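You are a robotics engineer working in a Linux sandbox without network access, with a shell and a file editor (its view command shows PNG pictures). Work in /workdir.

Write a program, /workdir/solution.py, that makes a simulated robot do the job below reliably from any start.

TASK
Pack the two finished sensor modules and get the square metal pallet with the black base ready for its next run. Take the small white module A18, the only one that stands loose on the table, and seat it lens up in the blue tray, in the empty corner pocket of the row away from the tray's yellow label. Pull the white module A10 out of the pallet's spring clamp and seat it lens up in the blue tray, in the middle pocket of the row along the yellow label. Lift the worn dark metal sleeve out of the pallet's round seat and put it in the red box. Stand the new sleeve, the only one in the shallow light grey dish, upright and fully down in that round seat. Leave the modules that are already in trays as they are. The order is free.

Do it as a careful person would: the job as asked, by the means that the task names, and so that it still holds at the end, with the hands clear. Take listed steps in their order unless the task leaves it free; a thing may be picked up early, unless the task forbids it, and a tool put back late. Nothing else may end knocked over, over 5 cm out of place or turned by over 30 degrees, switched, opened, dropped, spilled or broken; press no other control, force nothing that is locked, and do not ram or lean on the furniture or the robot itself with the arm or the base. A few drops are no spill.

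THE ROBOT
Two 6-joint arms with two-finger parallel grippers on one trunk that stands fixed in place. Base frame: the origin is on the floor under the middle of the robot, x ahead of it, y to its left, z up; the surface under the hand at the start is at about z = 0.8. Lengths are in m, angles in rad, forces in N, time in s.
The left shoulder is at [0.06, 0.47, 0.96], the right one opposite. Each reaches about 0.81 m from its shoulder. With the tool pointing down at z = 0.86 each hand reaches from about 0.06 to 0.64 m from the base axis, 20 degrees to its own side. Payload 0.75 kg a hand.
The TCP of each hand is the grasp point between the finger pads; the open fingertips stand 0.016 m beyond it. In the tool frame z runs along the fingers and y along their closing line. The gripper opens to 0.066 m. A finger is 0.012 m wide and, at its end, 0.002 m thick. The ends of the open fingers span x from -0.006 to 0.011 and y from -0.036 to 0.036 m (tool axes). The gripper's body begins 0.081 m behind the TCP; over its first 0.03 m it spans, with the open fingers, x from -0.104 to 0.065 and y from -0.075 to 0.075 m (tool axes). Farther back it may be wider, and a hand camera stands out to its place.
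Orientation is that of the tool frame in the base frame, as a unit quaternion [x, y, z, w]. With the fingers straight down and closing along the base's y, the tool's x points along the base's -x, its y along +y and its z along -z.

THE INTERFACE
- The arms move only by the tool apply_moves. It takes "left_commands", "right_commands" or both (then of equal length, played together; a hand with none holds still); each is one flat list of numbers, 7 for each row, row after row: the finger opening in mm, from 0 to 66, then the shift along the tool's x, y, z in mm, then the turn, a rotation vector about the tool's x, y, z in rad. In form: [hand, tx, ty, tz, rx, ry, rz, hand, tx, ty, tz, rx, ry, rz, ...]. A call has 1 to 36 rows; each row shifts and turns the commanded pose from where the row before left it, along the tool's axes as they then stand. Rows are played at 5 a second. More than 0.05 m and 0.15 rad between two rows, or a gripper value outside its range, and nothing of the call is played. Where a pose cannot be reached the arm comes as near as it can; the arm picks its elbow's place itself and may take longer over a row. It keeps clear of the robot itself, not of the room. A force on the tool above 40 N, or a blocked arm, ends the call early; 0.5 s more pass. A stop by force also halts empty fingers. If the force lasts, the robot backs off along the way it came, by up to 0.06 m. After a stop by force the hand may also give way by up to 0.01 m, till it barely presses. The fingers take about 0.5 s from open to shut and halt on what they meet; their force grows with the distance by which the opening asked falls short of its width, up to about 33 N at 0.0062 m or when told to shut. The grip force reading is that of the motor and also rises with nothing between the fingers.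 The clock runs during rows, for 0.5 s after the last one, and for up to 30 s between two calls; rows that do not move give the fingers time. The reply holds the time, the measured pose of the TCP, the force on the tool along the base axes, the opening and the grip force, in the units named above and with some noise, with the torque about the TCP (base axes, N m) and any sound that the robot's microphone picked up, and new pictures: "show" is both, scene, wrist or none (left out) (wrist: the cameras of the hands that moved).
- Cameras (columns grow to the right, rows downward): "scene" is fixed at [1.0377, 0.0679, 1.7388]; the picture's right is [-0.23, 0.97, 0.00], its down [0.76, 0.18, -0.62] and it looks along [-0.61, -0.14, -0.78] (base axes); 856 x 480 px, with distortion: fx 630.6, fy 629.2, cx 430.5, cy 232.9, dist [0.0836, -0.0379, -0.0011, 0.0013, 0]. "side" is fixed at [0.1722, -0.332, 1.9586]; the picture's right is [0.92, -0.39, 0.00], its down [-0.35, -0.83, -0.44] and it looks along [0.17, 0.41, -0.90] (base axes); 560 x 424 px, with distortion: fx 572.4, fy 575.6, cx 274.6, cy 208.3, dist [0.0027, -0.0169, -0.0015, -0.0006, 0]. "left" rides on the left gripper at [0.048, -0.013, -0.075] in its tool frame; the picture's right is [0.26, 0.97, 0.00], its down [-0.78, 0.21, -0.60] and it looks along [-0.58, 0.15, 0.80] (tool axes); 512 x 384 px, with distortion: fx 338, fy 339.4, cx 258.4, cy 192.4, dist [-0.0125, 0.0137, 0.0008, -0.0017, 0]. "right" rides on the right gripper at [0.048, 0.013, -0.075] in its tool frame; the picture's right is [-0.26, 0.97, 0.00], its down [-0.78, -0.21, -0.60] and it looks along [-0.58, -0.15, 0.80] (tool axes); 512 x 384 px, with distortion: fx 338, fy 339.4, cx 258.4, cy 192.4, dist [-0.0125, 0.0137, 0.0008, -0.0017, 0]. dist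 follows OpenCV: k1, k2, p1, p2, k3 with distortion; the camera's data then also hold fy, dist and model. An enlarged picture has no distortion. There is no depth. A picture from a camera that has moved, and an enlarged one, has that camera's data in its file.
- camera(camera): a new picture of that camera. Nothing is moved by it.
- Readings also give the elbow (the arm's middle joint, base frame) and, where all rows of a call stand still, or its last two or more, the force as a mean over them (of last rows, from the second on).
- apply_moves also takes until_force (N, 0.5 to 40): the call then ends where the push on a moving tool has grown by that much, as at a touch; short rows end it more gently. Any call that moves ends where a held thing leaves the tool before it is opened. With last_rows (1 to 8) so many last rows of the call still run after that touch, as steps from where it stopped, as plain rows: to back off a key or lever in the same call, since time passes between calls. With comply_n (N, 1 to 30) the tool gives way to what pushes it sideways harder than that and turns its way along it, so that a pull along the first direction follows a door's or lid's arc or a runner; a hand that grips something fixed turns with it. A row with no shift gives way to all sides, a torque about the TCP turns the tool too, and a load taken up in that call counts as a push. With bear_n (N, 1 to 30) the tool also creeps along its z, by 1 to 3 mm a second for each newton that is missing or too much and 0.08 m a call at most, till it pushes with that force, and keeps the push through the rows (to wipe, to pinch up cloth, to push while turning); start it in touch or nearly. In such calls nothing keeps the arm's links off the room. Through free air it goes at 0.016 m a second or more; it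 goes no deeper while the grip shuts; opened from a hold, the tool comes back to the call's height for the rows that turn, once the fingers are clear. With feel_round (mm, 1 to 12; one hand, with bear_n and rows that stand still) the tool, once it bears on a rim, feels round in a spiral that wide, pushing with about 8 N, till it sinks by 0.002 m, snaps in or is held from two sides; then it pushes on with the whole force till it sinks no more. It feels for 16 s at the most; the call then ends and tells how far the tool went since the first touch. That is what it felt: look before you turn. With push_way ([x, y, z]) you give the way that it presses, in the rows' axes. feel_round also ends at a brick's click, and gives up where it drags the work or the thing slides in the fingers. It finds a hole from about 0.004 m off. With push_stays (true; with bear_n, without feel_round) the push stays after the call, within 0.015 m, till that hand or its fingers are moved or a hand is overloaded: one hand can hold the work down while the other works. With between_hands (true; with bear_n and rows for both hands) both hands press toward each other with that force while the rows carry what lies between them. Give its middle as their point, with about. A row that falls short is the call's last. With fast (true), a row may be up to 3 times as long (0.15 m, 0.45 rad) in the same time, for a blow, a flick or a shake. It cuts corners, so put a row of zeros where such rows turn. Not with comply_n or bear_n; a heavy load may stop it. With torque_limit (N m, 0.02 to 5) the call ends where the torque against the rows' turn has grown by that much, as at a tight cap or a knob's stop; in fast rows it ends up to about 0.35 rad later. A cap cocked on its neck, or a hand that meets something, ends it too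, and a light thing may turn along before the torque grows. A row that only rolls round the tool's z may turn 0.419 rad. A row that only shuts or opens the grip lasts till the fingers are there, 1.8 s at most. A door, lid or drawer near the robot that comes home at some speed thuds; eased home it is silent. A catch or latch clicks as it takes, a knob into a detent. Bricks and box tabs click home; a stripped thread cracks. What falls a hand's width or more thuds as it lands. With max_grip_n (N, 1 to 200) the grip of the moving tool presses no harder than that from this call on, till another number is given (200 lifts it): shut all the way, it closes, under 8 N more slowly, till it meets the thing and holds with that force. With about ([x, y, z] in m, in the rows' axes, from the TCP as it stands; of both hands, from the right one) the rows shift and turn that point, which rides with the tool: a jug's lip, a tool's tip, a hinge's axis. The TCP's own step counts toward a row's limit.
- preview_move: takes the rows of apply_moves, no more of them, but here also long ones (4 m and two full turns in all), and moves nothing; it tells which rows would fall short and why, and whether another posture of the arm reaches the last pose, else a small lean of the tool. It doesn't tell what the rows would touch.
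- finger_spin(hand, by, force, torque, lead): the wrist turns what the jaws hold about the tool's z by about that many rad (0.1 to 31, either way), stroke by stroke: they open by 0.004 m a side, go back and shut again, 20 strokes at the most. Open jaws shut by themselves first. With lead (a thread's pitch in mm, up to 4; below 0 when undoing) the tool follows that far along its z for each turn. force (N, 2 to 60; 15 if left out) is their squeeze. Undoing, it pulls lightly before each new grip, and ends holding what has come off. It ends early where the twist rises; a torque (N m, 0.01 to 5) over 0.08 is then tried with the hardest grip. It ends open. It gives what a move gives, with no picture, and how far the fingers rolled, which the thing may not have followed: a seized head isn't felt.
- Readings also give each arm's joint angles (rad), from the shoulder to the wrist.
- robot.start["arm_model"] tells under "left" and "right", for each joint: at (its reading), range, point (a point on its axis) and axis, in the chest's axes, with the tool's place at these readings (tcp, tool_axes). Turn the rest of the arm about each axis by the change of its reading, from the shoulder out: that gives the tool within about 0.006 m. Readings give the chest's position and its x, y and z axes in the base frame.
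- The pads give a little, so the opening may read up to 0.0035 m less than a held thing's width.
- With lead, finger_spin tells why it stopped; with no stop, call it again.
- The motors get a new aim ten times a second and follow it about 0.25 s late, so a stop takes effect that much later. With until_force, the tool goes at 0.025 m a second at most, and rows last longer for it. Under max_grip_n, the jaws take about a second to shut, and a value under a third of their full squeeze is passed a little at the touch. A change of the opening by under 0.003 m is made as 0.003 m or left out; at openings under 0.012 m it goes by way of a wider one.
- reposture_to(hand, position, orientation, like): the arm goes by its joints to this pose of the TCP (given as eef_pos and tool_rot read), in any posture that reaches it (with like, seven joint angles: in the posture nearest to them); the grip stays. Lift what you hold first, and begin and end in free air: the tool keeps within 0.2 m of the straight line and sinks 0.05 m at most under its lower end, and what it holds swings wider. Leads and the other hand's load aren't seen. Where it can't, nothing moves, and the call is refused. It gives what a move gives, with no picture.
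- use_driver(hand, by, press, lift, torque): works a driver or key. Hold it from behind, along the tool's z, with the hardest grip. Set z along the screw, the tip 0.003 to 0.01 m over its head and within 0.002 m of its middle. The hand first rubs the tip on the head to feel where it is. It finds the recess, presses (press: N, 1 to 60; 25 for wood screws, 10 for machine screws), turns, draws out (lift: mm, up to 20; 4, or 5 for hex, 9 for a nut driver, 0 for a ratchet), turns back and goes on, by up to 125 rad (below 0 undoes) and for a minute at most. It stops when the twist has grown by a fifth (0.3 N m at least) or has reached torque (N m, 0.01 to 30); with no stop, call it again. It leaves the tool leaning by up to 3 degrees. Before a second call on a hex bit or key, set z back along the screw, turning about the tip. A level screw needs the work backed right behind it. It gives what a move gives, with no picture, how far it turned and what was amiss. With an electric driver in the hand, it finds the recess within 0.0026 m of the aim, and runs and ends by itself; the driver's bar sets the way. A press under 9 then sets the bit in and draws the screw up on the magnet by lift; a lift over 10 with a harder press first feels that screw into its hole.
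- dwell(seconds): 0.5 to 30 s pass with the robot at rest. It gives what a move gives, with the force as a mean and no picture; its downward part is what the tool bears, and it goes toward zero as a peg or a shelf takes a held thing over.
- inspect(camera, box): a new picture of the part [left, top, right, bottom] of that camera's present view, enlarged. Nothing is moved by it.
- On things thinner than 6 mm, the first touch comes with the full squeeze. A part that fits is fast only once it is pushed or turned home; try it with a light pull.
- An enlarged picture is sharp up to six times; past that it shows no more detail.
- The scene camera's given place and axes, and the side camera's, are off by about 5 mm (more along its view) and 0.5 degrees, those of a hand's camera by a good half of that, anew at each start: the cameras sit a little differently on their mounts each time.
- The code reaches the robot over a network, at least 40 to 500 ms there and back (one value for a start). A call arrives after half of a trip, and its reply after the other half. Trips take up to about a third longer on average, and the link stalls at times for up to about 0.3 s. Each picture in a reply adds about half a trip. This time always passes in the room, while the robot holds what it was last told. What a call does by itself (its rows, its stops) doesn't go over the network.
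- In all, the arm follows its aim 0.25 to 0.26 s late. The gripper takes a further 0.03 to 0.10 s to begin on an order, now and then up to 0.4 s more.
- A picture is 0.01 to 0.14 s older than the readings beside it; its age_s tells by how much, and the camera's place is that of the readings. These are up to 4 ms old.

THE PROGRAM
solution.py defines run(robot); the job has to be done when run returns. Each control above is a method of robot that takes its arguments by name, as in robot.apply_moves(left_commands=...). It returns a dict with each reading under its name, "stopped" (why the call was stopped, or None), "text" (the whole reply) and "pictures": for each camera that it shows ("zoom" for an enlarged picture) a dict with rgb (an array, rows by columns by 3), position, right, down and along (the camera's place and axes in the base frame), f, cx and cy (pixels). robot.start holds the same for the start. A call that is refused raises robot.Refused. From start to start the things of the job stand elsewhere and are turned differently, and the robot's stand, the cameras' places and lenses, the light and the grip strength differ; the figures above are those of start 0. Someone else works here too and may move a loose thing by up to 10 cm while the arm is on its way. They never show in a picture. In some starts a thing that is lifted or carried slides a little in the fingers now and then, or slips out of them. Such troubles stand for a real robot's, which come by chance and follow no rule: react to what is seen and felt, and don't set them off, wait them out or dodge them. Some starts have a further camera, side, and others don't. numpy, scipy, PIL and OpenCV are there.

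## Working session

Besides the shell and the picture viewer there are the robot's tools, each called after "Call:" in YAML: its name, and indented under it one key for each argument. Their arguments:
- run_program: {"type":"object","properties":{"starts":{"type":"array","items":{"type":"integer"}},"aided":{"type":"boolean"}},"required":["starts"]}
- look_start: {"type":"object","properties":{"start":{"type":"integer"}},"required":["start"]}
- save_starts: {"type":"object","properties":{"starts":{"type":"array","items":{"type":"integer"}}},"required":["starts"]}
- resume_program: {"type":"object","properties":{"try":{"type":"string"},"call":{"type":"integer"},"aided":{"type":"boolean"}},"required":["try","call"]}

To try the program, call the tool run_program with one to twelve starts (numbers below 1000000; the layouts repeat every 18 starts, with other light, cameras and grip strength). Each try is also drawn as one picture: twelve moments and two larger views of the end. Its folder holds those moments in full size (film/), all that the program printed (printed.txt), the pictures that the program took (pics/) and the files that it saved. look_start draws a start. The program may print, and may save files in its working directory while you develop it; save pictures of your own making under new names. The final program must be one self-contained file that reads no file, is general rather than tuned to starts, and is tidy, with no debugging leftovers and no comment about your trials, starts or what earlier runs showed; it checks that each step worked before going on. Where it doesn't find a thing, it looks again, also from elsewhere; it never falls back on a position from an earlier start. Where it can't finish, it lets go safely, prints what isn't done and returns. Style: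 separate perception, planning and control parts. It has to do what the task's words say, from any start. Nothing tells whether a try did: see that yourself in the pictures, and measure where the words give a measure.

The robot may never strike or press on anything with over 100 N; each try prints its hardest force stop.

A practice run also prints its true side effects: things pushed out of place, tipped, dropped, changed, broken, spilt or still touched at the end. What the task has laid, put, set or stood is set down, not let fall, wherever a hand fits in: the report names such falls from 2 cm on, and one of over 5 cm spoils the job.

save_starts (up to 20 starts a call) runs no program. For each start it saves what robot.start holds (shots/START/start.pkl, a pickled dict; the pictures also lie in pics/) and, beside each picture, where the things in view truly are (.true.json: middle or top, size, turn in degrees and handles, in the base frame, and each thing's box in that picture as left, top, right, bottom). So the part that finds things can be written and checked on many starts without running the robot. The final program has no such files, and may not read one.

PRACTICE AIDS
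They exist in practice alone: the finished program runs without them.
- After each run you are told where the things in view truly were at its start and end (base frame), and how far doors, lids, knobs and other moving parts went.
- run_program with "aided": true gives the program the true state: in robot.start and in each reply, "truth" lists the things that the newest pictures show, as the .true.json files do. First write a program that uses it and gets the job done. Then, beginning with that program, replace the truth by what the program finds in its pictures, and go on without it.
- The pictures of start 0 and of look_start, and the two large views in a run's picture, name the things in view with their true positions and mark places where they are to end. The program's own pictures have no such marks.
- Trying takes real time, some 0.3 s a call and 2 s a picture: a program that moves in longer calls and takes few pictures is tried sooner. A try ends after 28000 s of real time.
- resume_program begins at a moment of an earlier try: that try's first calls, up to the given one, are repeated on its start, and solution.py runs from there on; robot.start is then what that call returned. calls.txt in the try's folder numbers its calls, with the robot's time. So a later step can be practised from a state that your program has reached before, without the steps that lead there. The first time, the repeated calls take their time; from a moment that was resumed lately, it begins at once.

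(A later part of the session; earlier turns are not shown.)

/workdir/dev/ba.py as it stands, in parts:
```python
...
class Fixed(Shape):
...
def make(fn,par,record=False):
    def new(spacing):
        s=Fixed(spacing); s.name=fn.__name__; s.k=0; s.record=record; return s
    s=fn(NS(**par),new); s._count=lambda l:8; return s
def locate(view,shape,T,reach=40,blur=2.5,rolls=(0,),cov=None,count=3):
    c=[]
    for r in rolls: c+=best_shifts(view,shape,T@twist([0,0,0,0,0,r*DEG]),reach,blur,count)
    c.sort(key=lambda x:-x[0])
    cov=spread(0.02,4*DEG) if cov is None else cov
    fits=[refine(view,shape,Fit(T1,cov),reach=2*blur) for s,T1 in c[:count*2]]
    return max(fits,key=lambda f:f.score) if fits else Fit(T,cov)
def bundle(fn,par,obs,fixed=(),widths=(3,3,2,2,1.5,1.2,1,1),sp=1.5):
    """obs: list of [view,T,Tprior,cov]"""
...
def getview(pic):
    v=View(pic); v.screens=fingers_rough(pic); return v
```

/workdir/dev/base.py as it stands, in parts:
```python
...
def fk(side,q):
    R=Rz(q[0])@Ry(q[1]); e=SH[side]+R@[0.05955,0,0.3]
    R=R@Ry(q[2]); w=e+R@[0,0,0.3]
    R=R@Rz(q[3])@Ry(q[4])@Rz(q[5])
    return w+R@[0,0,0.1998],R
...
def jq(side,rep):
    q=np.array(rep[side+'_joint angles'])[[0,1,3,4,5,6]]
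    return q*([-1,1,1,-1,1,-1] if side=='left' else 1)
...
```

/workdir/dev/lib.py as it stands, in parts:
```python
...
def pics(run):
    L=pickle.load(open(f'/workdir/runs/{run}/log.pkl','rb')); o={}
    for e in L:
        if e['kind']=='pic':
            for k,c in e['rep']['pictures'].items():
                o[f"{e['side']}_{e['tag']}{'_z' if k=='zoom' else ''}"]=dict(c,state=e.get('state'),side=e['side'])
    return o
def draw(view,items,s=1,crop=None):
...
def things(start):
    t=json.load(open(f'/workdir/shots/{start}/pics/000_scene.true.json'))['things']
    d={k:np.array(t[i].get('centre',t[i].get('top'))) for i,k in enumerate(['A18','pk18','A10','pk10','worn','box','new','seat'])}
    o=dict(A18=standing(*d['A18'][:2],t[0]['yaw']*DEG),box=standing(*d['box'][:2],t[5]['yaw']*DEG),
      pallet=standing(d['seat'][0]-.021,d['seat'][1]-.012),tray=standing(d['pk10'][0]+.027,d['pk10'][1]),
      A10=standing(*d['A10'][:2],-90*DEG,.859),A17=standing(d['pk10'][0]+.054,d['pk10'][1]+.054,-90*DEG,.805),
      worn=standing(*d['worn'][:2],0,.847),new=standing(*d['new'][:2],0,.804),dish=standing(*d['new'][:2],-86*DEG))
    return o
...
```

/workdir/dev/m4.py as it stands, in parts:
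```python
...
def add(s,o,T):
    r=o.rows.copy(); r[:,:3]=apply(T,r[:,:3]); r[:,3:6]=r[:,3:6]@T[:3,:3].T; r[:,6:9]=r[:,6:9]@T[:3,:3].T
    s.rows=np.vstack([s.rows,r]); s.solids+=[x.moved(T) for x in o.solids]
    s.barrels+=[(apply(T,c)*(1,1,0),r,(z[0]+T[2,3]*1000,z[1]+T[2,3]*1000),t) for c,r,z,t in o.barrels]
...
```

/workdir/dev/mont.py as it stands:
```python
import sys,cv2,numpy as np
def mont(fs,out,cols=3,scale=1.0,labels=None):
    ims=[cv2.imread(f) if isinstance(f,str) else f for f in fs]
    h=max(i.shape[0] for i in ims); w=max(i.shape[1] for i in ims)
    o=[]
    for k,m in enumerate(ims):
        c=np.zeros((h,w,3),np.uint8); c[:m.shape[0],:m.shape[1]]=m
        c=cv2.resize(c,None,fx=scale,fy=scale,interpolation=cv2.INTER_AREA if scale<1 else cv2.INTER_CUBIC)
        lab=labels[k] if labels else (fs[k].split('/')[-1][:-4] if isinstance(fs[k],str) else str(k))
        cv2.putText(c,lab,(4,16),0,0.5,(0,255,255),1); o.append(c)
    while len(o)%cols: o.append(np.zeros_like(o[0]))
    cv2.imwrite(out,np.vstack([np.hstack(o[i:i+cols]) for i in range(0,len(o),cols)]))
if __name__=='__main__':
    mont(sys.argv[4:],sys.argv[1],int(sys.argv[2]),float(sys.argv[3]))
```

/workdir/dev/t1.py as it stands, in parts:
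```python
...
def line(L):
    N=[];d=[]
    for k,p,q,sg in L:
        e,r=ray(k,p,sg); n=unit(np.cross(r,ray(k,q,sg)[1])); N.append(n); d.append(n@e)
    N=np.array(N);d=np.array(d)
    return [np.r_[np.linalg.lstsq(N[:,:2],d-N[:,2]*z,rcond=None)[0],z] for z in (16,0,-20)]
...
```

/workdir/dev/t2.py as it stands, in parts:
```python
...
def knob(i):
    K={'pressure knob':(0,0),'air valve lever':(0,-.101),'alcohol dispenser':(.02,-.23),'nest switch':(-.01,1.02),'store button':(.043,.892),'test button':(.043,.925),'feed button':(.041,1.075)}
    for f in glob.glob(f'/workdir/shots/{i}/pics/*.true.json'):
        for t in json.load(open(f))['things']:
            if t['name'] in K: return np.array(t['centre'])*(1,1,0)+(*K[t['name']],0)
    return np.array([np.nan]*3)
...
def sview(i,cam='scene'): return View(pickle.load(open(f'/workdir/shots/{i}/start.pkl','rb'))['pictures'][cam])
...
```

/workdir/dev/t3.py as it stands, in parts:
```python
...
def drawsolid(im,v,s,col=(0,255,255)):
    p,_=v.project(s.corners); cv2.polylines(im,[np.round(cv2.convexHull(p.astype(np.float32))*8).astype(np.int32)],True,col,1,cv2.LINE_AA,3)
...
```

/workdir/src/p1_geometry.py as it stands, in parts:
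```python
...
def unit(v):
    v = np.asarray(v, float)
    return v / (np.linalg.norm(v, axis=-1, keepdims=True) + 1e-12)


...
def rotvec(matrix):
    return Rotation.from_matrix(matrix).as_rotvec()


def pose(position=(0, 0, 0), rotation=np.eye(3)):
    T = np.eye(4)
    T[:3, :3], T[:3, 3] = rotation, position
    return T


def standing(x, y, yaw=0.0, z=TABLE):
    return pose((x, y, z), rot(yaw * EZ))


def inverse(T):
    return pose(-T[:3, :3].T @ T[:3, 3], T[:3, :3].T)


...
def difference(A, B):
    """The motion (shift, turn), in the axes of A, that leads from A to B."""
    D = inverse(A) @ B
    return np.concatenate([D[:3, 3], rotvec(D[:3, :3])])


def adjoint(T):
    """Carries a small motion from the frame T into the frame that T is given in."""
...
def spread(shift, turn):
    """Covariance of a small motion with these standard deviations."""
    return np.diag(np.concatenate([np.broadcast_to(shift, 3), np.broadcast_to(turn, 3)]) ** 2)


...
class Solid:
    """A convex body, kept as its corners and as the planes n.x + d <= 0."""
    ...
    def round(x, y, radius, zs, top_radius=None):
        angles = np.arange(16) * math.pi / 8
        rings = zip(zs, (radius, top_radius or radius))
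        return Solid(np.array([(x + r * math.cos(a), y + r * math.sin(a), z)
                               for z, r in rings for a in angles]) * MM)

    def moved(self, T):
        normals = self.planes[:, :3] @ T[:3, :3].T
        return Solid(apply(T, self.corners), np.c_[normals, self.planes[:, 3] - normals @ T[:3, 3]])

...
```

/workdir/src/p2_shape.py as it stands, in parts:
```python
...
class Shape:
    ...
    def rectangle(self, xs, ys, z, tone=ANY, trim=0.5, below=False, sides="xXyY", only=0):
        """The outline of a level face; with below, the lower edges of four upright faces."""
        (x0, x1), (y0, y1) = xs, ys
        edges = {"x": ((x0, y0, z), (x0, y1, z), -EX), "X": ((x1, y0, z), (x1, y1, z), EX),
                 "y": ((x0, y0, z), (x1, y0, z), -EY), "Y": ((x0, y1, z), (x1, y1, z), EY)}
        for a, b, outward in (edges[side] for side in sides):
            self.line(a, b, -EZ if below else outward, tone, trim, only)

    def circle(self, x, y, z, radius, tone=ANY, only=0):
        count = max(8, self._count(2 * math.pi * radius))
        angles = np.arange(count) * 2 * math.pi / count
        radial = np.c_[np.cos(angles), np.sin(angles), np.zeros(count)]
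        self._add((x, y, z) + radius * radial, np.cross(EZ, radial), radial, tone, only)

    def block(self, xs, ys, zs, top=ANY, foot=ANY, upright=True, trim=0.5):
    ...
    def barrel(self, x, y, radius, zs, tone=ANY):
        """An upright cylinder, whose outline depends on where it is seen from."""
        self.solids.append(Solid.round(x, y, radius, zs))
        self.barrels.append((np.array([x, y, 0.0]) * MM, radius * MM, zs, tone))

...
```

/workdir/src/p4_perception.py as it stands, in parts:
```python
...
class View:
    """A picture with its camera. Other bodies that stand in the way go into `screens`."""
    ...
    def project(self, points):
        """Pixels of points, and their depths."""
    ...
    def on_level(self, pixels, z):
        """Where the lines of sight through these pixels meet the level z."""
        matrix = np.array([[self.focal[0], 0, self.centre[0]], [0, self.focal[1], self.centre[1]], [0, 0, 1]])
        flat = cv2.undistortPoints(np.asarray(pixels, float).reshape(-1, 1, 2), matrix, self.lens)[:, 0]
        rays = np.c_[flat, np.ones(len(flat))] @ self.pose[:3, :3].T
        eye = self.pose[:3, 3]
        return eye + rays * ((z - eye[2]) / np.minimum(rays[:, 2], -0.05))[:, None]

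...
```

View /workdir/v/a.png

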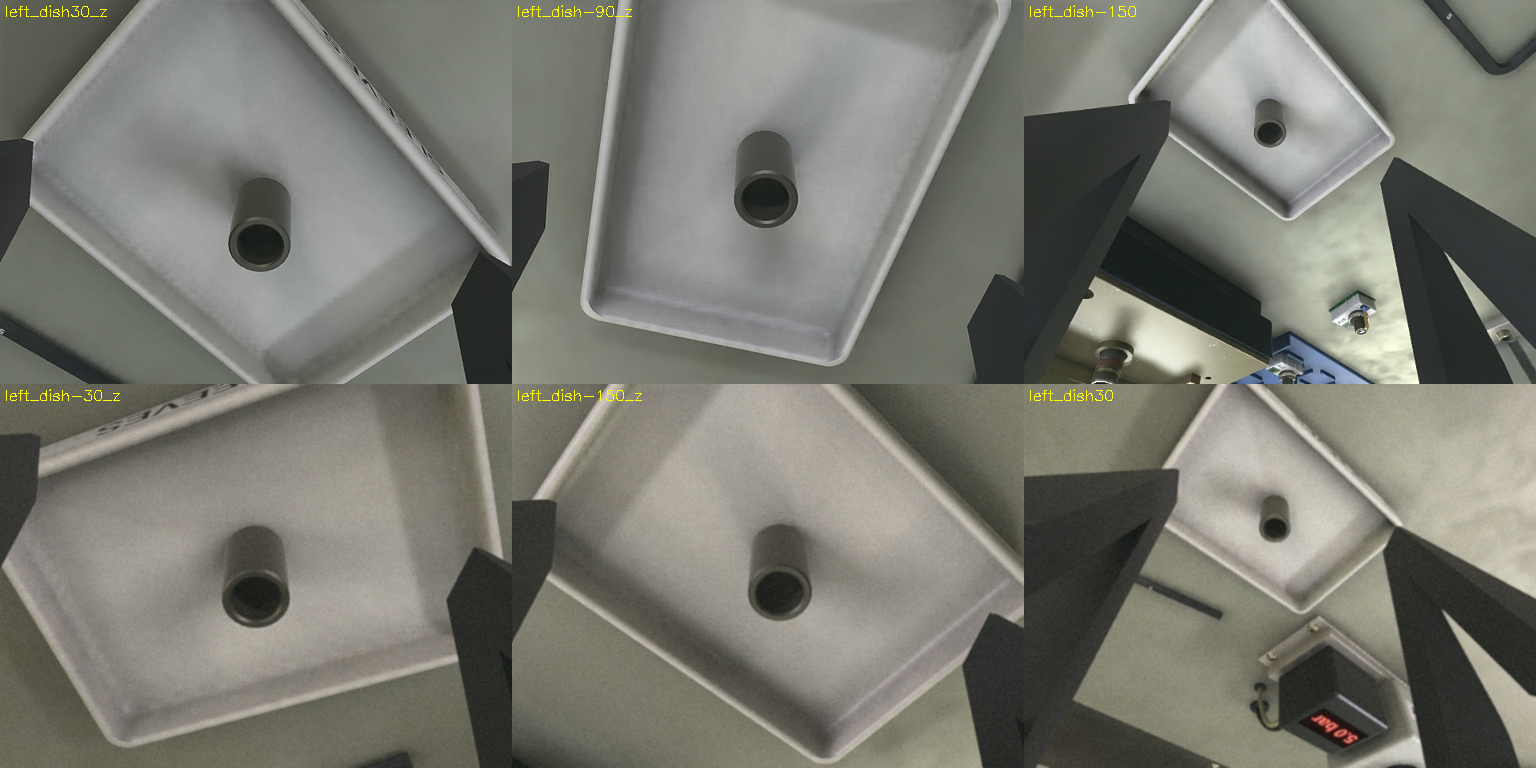

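View /workdir/v/b.png

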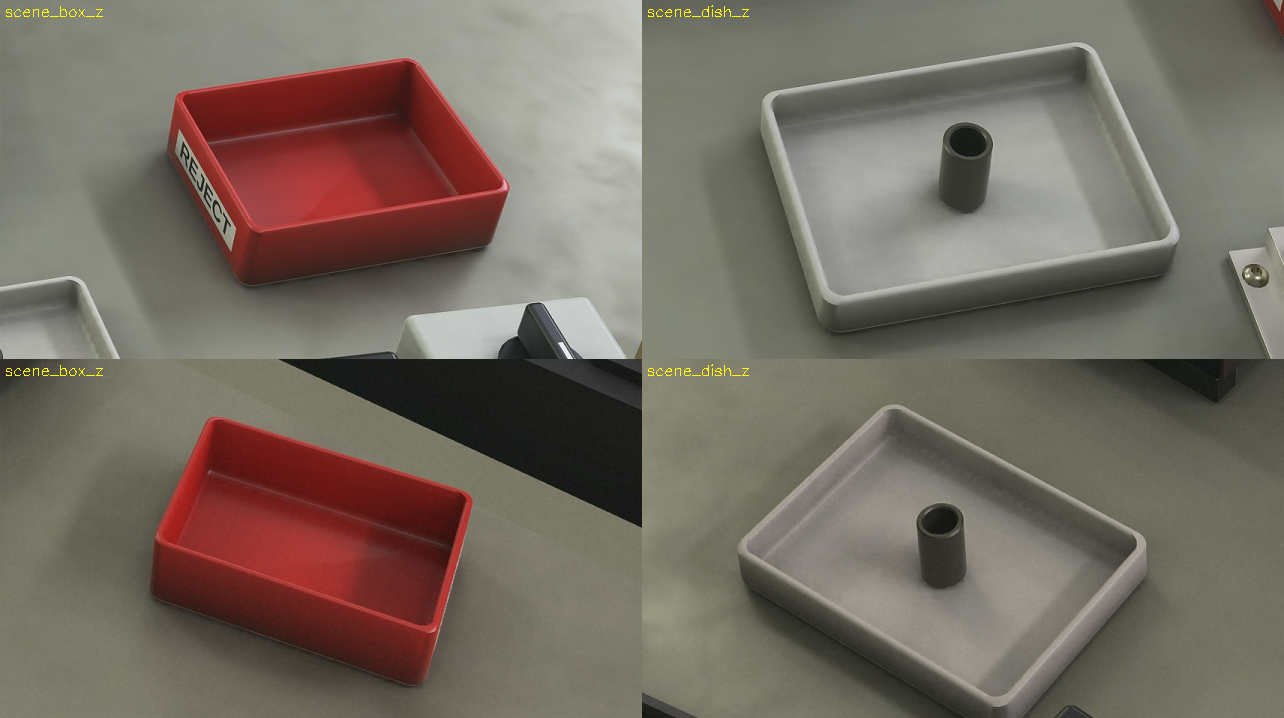

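```bash
cd /workdir/dev && cat > m6.py <<'E'
from ba import *
from m4 import add
from t2 import knob,sview
def walls(s,X,Y,h,w):
    for sg in (1,-1):
        s.solids.append(Solid.box((sg*(X-w),sg*X),(-Y,Y),(0,h))); s.solids.append(Solid.box((-X,X),(sg*(Y-w),sg*Y),(0,h)))
def dish(p,new):
    s=new(2.5); walls(s,54.3,39.3,15,1.7)
    s.rectangle((-p.X,p.X),(-p.Y,p.Y),p.h,BRIGHT,6,only=FAR)
    s.rectangle((-p.X+p.w,p.X-p.w),(-p.Y+p.w,p.Y-p.w),p.hi,DARK,4)
    s.rectangle((-p.X,p.X),(-p.Y,p.Y),p.hn,BRIGHT,6,only=NEAR)
    m=new(1.0); m.k=1000
    m.barrel(0,0,p.r,(2,22),DARK); m.circle(0,0,p.f,p.r,DARK,NEAR); m.circle(0,0,p.t,p.r,DARK,FAR); m.circle(0,0,23.2,p.ri,DARK)
    add(s,m,standing(0,0,0,.004))
    return s
def box(p,new):
    s=new(2.5); walls(s,41.3,56.8,33,1.7)
    s.rectangle((-p.X,p.X),(-p.Y,p.Y),p.h,RED,6,only=FAR)
    s.rectangle((-p.X+p.w,p.X-p.w),(-p.Y+p.w,p.Y-p.w),p.hi,DARK,4)
    s.rectangle((-p.X,p.X),(-p.Y,p.Y),p.f,RED,6,below=True)
    return s
if __name__=='__main__':
  ims=[]
  for fn,par,key in ((dish,dict(X=55,Y=40,h=15.5,hn=15,w=3,hi=15.5,r=7.3,f=.3,t=22.8,ri=5.6),'dish'),(box,dict(X=42,Y=57.5,h=33.5,w=2.5,hi=33.5,f=.5),'box')):
    sh=make(fn,par,True); obs=[]
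    L=[(st,pic) for st in (12,1) for k,pic in pics(f'005_start{st}').items() if key in k and k.endswith('_z')]
    if key=='box': L+=[(i,dict(pickle.load(open(f'/workdir/shots/{i}/start.pkl','rb'))['pictures']['scene'],state=None)) for i in (0,4,6,7,10,17)]
    for st,pic in L:
        v=getview(pic); T=things(st)[key]; hand=pic['state'] is not None
        f=locate(v,sh,T,reach=90 if 'dist' not in pic else 15,blur=3 if 'dist' not in pic else 1.5,rolls=(-5,-2.5,0,2.5) if hand else (0,),cov=spread(0.008,(3 if hand else .6)*DEG))
        print(st,round(f.score,2),(difference(T,f.pose)*[1e3,1e3,1e3,57.3,57.3,57.3]).round(1))
        if f.score>.1: obs.append([v,f.pose,T,spread(0.01,(4 if hand else .6)*DEG)])
    par=bundle(fn,par,obs,fixed=('X',),sp=1); sh=make(fn,par,True)
    ims+=[draw(o[0],[(sh,o[1])])[:384,150*(o[0].size[0]>600):][:,:512] for o in (obs[:5:2] if key=='dish' else obs[:3])]
  mont(ims,'../v/a.png',3,1)
E
python3 m6.py
```

```text
12 0.65 [-0.2 -4.5  2.8 -0.6  0.2 -0.1]
12 0.69 [ 5.7  3.5  2.1  0.  -0.3 -0. ]
12 0.66 [-6.2  4.2  2.5 -0.7  2.1 -5.2]
12 0.66 [-3.7  1.   1.6 -1.3  2.3 -5.1]
12 0.72 [-5.9 -2.2  1.6 -1.2  2.4 -5.1]
12 0.69 [-8.6 -2.   3.2 -1.2  2.8 -5.2]
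1 0.63 [ 6.8  3.  -3.2  0.   0.1  0.2]
1 0.75 [-0.2 -2.6  2.   0.1 -0.  -0.1]
1 0.65 [ 1.4 -0.7 -1.4  0.7 -0.2 -0.4]
1 0.63 [ 0.2  0.4 -1.7  1.1 -0.1 -0.3]
1 0.68 [-0.2  2.5 -1.7  1.2  0.  -0.3]
1 0.66 [ 1.2  3.1 -1.5  1.1  0.1 -0.4]
match [0.76 0.76 0.71 0.74 0.78 0.76 0.75 0.79 0.71 0.7  0.76 0.71]
Y=39.92, h=15.97, hn=16.56, w=2.70, hi=16.35, r=7.29, f=0.36, t=23.55, ri=5.52
12 0.67 [-15.1   7.8  -6.9   0.8   1.2  -0.1]
12 0.51 [ 8.6 -6.8 -9.1 -0.1 -1.2  0.3]
1 0.65 [ 1.4  8.2 -5.7 -0.1  0.2  0.4]
1 0.67 [  8.7  -2.  -16.    0.8  -1.4   0.4]Traceback (most recent call last):
  File "/workdir/dev/m6.py", line 29, in <module>
    v=getview(pic); T=things(st)[key]; hand=pic['state'] is not None
  File "/workdir/dev/ba.py", line 53, in getview
    v=View(pic); v.screens=fingers_rough(pic); return v
                           ~~~~~~~~~~~~~^^^^^
  File "/workdir/dev/ba.py", line 48, in fingers_rough
    st=pic['state']; s=pic['side']
                       ~~~^^^^^^^^
KeyError: 'side'
```

```bash
cd /workdir/dev && sed -i "s/state=None)/state=None,side='scene')/" m6.py && python3 m6.py | tail -12
```

```text
12 0.67 [-15.1   7.8  -6.9   0.8   1.2  -0.1]
12 0.51 [ 8.6 -6.8 -9.1 -0.1 -1.2  0.3]
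1 0.65 [ 1.4  8.2 -5.7 -0.1  0.2  0.4]
1 0.67 [  8.7  -2.  -16.    0.8  -1.4   0.4]
0 0.7 [-16.4 -13.7  -7.6  -0.7  -0.4   0.1]
4 0.53 [ -4.3 -16.3 -16.1   0.8   0.    0.3]
6 0.57 [ -8.8   2.5 -21.1   0.    0.6   0. ]
7 0.43 [11.5  6.4 -4.9 -0.3  0.6  0.3]
10 0.63 [  7.3  -5.  -15.2  -0.1   0.5  -0.6]
17 0.64 [  7.1   9.5 -31.8   1.1  -0.4   0.7]
match [0.78 0.61 0.77 0.73 0.76 0.63 0.69 0.62 0.7  0.71]
Y=57.42, h=32.22?, w=2.49, hi=32.77?, f=1.55?
```

```bash
cd /workdir/dev && sed -i "s/fixed=('X',),sp=1)/fixed=('X',) if key=='dish' else (),sp=2)/; s/for i in (0,4,6,7,10,17)/for i in range(18)/" m6.py && python3 m6.py | tail -2
```

```text
match [0.78 0.43 0.58 0.69 0.82 0.78 0.66 0.7  0.66 0.74 0.74 0.74 0.67 0.78 0.71 0.79 0.79 0.78 0.72 0.78 0.77 0.73]
X=39.88, Y=54.79, h=33.80?, w=0.34, hi=32.37?, f=2.14?
```

View /workdir/v/a.png

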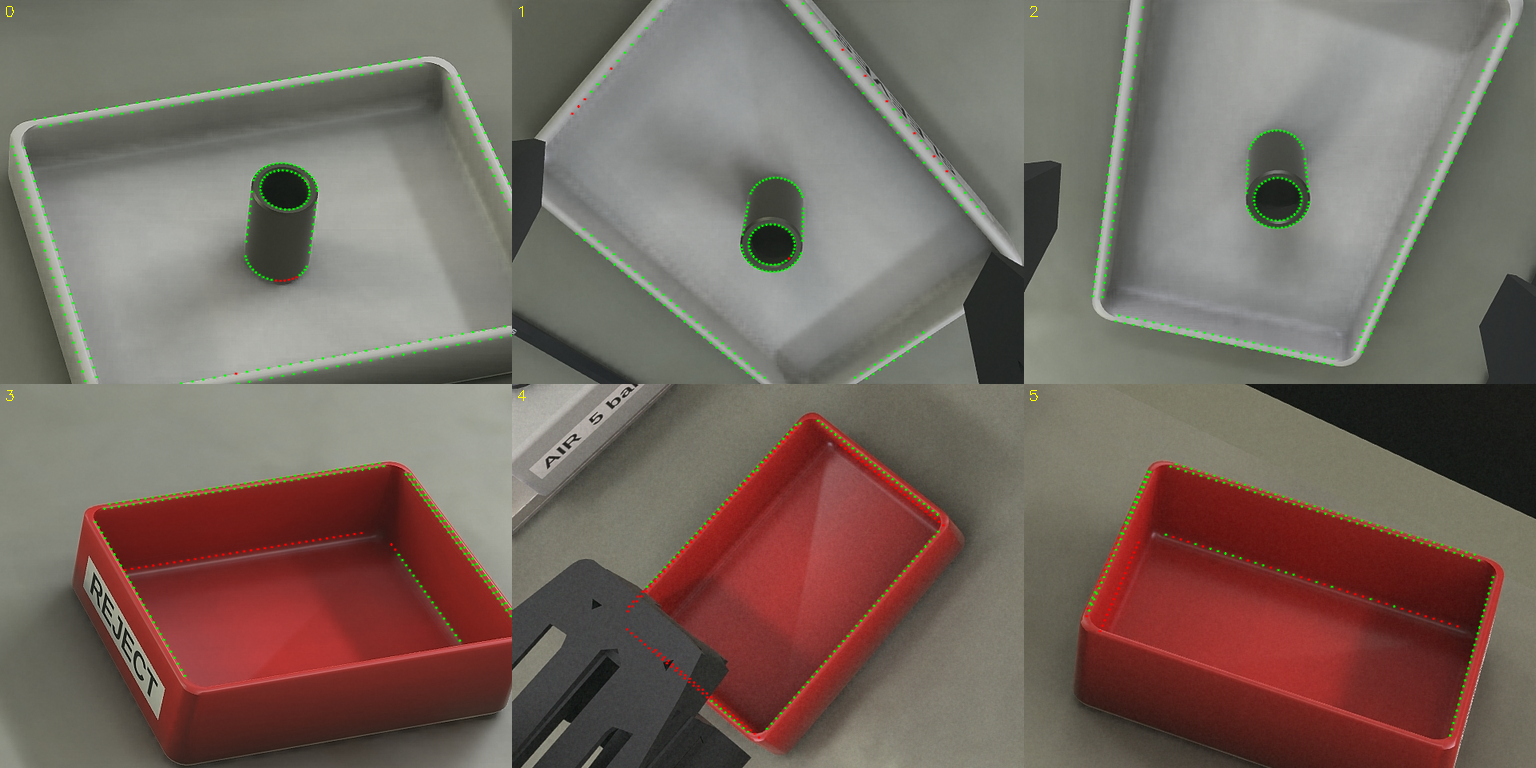

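```bash
cd /workdir/dev && sed -i "s/walls(s,41.3,56.8,33,1.7)/walls(s,39.3,54.3,33,1.2)/; s/X=42,Y=57.5,h=33.5/X=40,Y=55,h=33.5/" m6.py && python3 m6.py | tail -5 && cat > t4.py <<'E'
from t2 import *
def tr(L):
    A=np.zeros((3,3));b=np.zeros(3)
    for i,p in L:
        v=sview(i); e=v.pose[:3,3]; r=unit(v.on_level([p],0.5)[0]-e); e=e-(knob(i)+[-.04,-.52,.8]); M=np.eye(3)-np.outer(r,r); A+=M;b+=M@e
    return (np.linalg.solve(A,b)*1000).round()
ims=[]
from t3 import drawsolid
for i,c in ((10,'scene'),(4,'scene'),(6,'scene'),(0,'scene'),(7,'side'),(4,'side')):
    v=sview(i,c); im=v.rgb[...,::-1].copy(); T=standing(*(knob(i)+[-.04,-.52,0])[:2])
    for s in (Solid.box((-20,20),(-20,20),(0,560)),Solid.box((20,110),(-25,25),(140,260)),Solid.box((20,80),(-30,30),(500,580))): drawsolid(im,v,s.moved(T))
    p=v.project(T[:3,3]+[0,0,.25])[0]; x=int(np.clip(p[0]-220,0,v.size[0]-440)); ims.append(im[:,x:x+440])
mont(ims,'../v/a.png',3,1)
E
python3 t4.py
```

```text
15 0.64 [ 2.7  5.1 -0.1  0.7  0.5  0.4]
16 0.71 [ -3.9 -13.8   6.9   0.8  -0.6  -0.1]
17 0.64 [-2.7  1.9  2.6  1.2 -0.5  0.7]
match [0.76 0.48 0.7  0.67 0.77 0.76 0.69 0.73 0.63 0.76 0.7  0.63 0.73 0.71 0.71 0.68 0.76 0.78 0.78 0.77 0.77 0.73]
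X=40.07, Y=55.67, h=33.75?, w=1.16, hi=33.37?, f=0.38?
```

View /workdir/v/a.png

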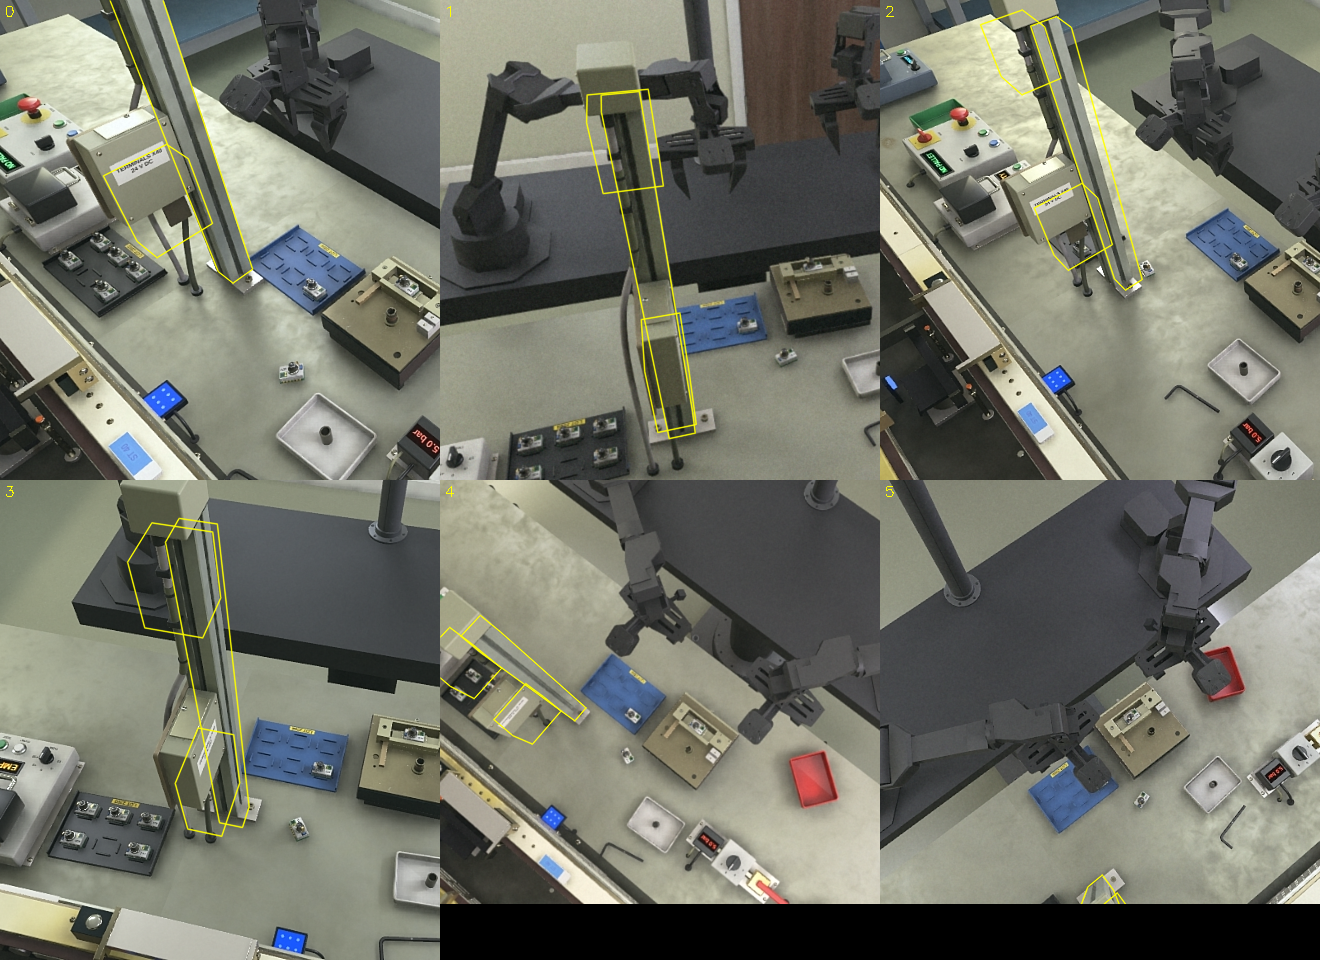

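```bash
cd /workdir/dev && cat > m7.py <<'E'
from ba import *
from t2 import knob,sview
from t3 import drawsolid
def column(p,new):
    s=new(6)
    s.solids.append(Solid.box((-19,19),(-19,19),(0,600)))
    for x,y in itertools.product((-p.r,p.r),repeat=2): s.line((x,y,8),(x,y,400))
    for d in (EX,-EX,EY,-EY):
        t=np.cross(EZ,d)
        for sg in (1,-1): s.line(20*d+sg*p.g*t+10*EZ,20*d+sg*p.g*t+400*EZ,sg*t,DARK)
    s.rectangle((-p.fx,p.fx),(-p.fy,p.fy),4,BRIGHT,sides='yY')
    for sg in (1,-1): s.rectangle((-p.fx,p.fx),sorted((sg*20,sg*p.fy)),4,BRIGHT,sides='xX')
    s.block((p.x0,p.x1),(p.y0,p.y1),(p.z0,p.z1),trim=6)
    return s
par=dict(r=20,g=4,fx=20,fy=50,x0=20,x1=135,y0=-25,y1=25,z0=195,z1=315)
if __name__=='__main__':
  sh=make(column,par,True); obs=[]
  for i in (0,3,4,5,6,7,8,9,10,11,13,14,15,16,17):
    for c in ('scene','side'):
        v=sview(i,c); T=standing(*(knob(i)+[-.04,-.52,0])[:2]); C=adjoint(inverse(T)@v.pose); cov=C@spread([.005,.005,.008],.5*DEG)@C.T
        f=locate(v,sh,T,reach=12,blur=1.2,cov=cov)
        if f.score>.15 and f.count>150: obs.append([v,f.pose,T,cov])
  print(len(obs))
  par=bundle(column,par,obs,sp=10,widths=(6,6,5,5,4,4,3,2,1.5,1,1)); sh=make(column,par,True); ims=[]
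  for v,T,_,_ in obs[:12:2]:
    im=draw(v,[(sh,T)]); drawsolid(im,v,Solid.box((-120,170),(-580,580),(790,833)))
    p=v.project(T[:3,3]+[0,0,.15])[0]; x=int(np.clip(p[0]-180,0,v.size[0]-500)); ims.append(im[:424,x:x+500])
  mont(ims,'../v/a.png',3,1)
E
python3 m7.py; python3 - <<'E'
import sys; sys.path.insert(0,'/workdir/dev')
from lib import *
P=pics('005_start12')
for k,p in list(P.items())[:22]:
    st=p['state']
    if st is None: continue
    s=p['side']; T=pose(st[s+'_eef_pos'],Rotation.from_quat(st[s+'_tool_rot']).as_matrix()); C=inverse(T)@View(p).pose
    print(k,(C[:3,3]*1000).round(2),rotvec(C[:3,:3]).round(4),p['f'],p['cx'])
print(st[s+'_eef_pos'],st[s+'_tool_rot'],st[s+'_joint angles'],p['position'],p['right'], np.array(st[s+'_joint angles'])/(2*np.pi/4096))
E
```

```text
23
match [0.74 0.53 0.61 0.59 0.63 0.72 0.68 0.59 0.6  0.53 0.67 0.73 0.54 0.71 0.57 0.7  0.77 0.68 0.73 0.69 0.57 0.69 0.69]
r=19.94, g=4.18, fx=20.44, fy=50.85, x0=20.29, x1=121.87, y0=-26.44, y1=16.80, z0=204.86?, z1=324.84?
left_f66 [ 48.81 -12.91 -74.76] [-0.544 -0.417  1.266] 338.0 258.4
left_f50 [ 48.94 -12.74 -74.87] [-0.541 -0.417  1.266] 338.0 258.4
left_f36 [ 49.   -12.92 -74.82] [-0.544 -0.416  1.264] 338.0 258.4
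left_f22 [ 48.99 -12.75 -74.61] [-0.543 -0.419  1.265] 338.0 258.4
left_f12 [ 49.07 -12.59 -74.77] [-0.541 -0.419  1.264] 338.0 258.4
left_f0 [ 48.68 -13.01 -74.78] [-0.541 -0.416  1.263] 338.0 258.4
right_f66 [ 47.14  12.57 -73.78] [-0.45  -0.584  1.758] 338.0 258.4
right_f50 [ 47.    12.82 -73.89] [-0.448 -0.583  1.758] 338.0 258.4
right_f36 [ 47.01  12.71 -74.03] [-0.45  -0.582  1.759] 338.0 258.4
right_f22 [ 47.11  12.9  -73.77] [-0.451 -0.583  1.759] 338.0 258.4
right_f12 [ 47.01  13.   -73.78] [-0.45  -0.584  1.758] 338.0 258.4
right_f0 [ 47.11  13.   -73.77] [-0.451 -0.585  1.758] 338.0 258.4
left_dish30 [ 48.47 -13.3  -74.76] [-0.542 -0.419  1.265] 338.0 258.4
left_dish30_z [ 48.52 -13.39 -74.76] [-0.542 -0.419  1.265] 673.5 256.0
left_dish-30 [ 48.24 -13.24 -74.82] [-0.543 -0.419  1.264] 338.0 258.4
left_dish-30_z [ 48.24 -13.24 -74.92] [-0.543 -0.419  1.264] 673.8 262.1
[0.449, 0.1931, 0.881] [0.258, 0.966, 0.005, -0.009] [0.62, 0.525, 0.0, 1.417, -0.003, 1.22, 0.098] [0.402 0.205 0.957] [0.26  0.966 0.009] [404.177 342.247   0.    923.74   -1.956 795.316  63.886]
```

```bash
cd /workdir/dev && python3 - <<'E'
from lib import *
import base
np.set_printoptions(precision=5)
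c=2*np.pi/4096
for run in ('005_start12','004_start9'):
  P=pics(run); out={}
  for k,p in P.items():
    st=p['state']
    if st is None: continue
    s=p['side']; q=base.jq(s,st); qq=np.round(q/c)*c
    r=[]
    for Q in (q,qq):
        x,R=base.fk(s,Q); T=pose(x,R); C=inverse(T)@View(p).pose
        r+=[*(x-st[s+'_eef_pos'])*1000,*C[:3,3]*1000,*rotvec(C[:3,:3])*1000]
    out.setdefault(s,[]).append(r+[np.abs(q-qq).max()*1000])
  for s,r in out.items():
    r=np.array(r); print(run,s,len(r)); print(' raw ',r[:,:9].std(0).round(2),r[:,:9].mean(0).round(1)); print(' snap',r[:,9:18].std(0).round(2),r[:,18].max())
print(p['position'],p['right'])
E
```

```text
005_start12 left 14
 raw  [0.28 0.26 0.27 0.64 0.38 0.22 1.61 1.32 0.69] [   0.     0.1   -0.1   48.4  -13.   -74.8 -543.9 -418.7 1263.6]
 snap [0.37 0.31 0.35 0.63 0.42 0.29 1.64 1.67 0.86] 0.7576064350840461
005_start12 right 6
 raw  [0.15 0.11 0.19 0.12 0.23 0.16 0.35 0.69 0.71] [   0.1    0.2   -0.1   47.    12.8  -73.9 -450.4 -584.6 1758.8]
 snap [0.3  0.05 0.17 0.06 0.31 0.15 0.45 0.55 0.34] 0.7669798178323028
[0.4293 0.1445 1.784 ] [-0.4002  0.9164  0.    ]
```

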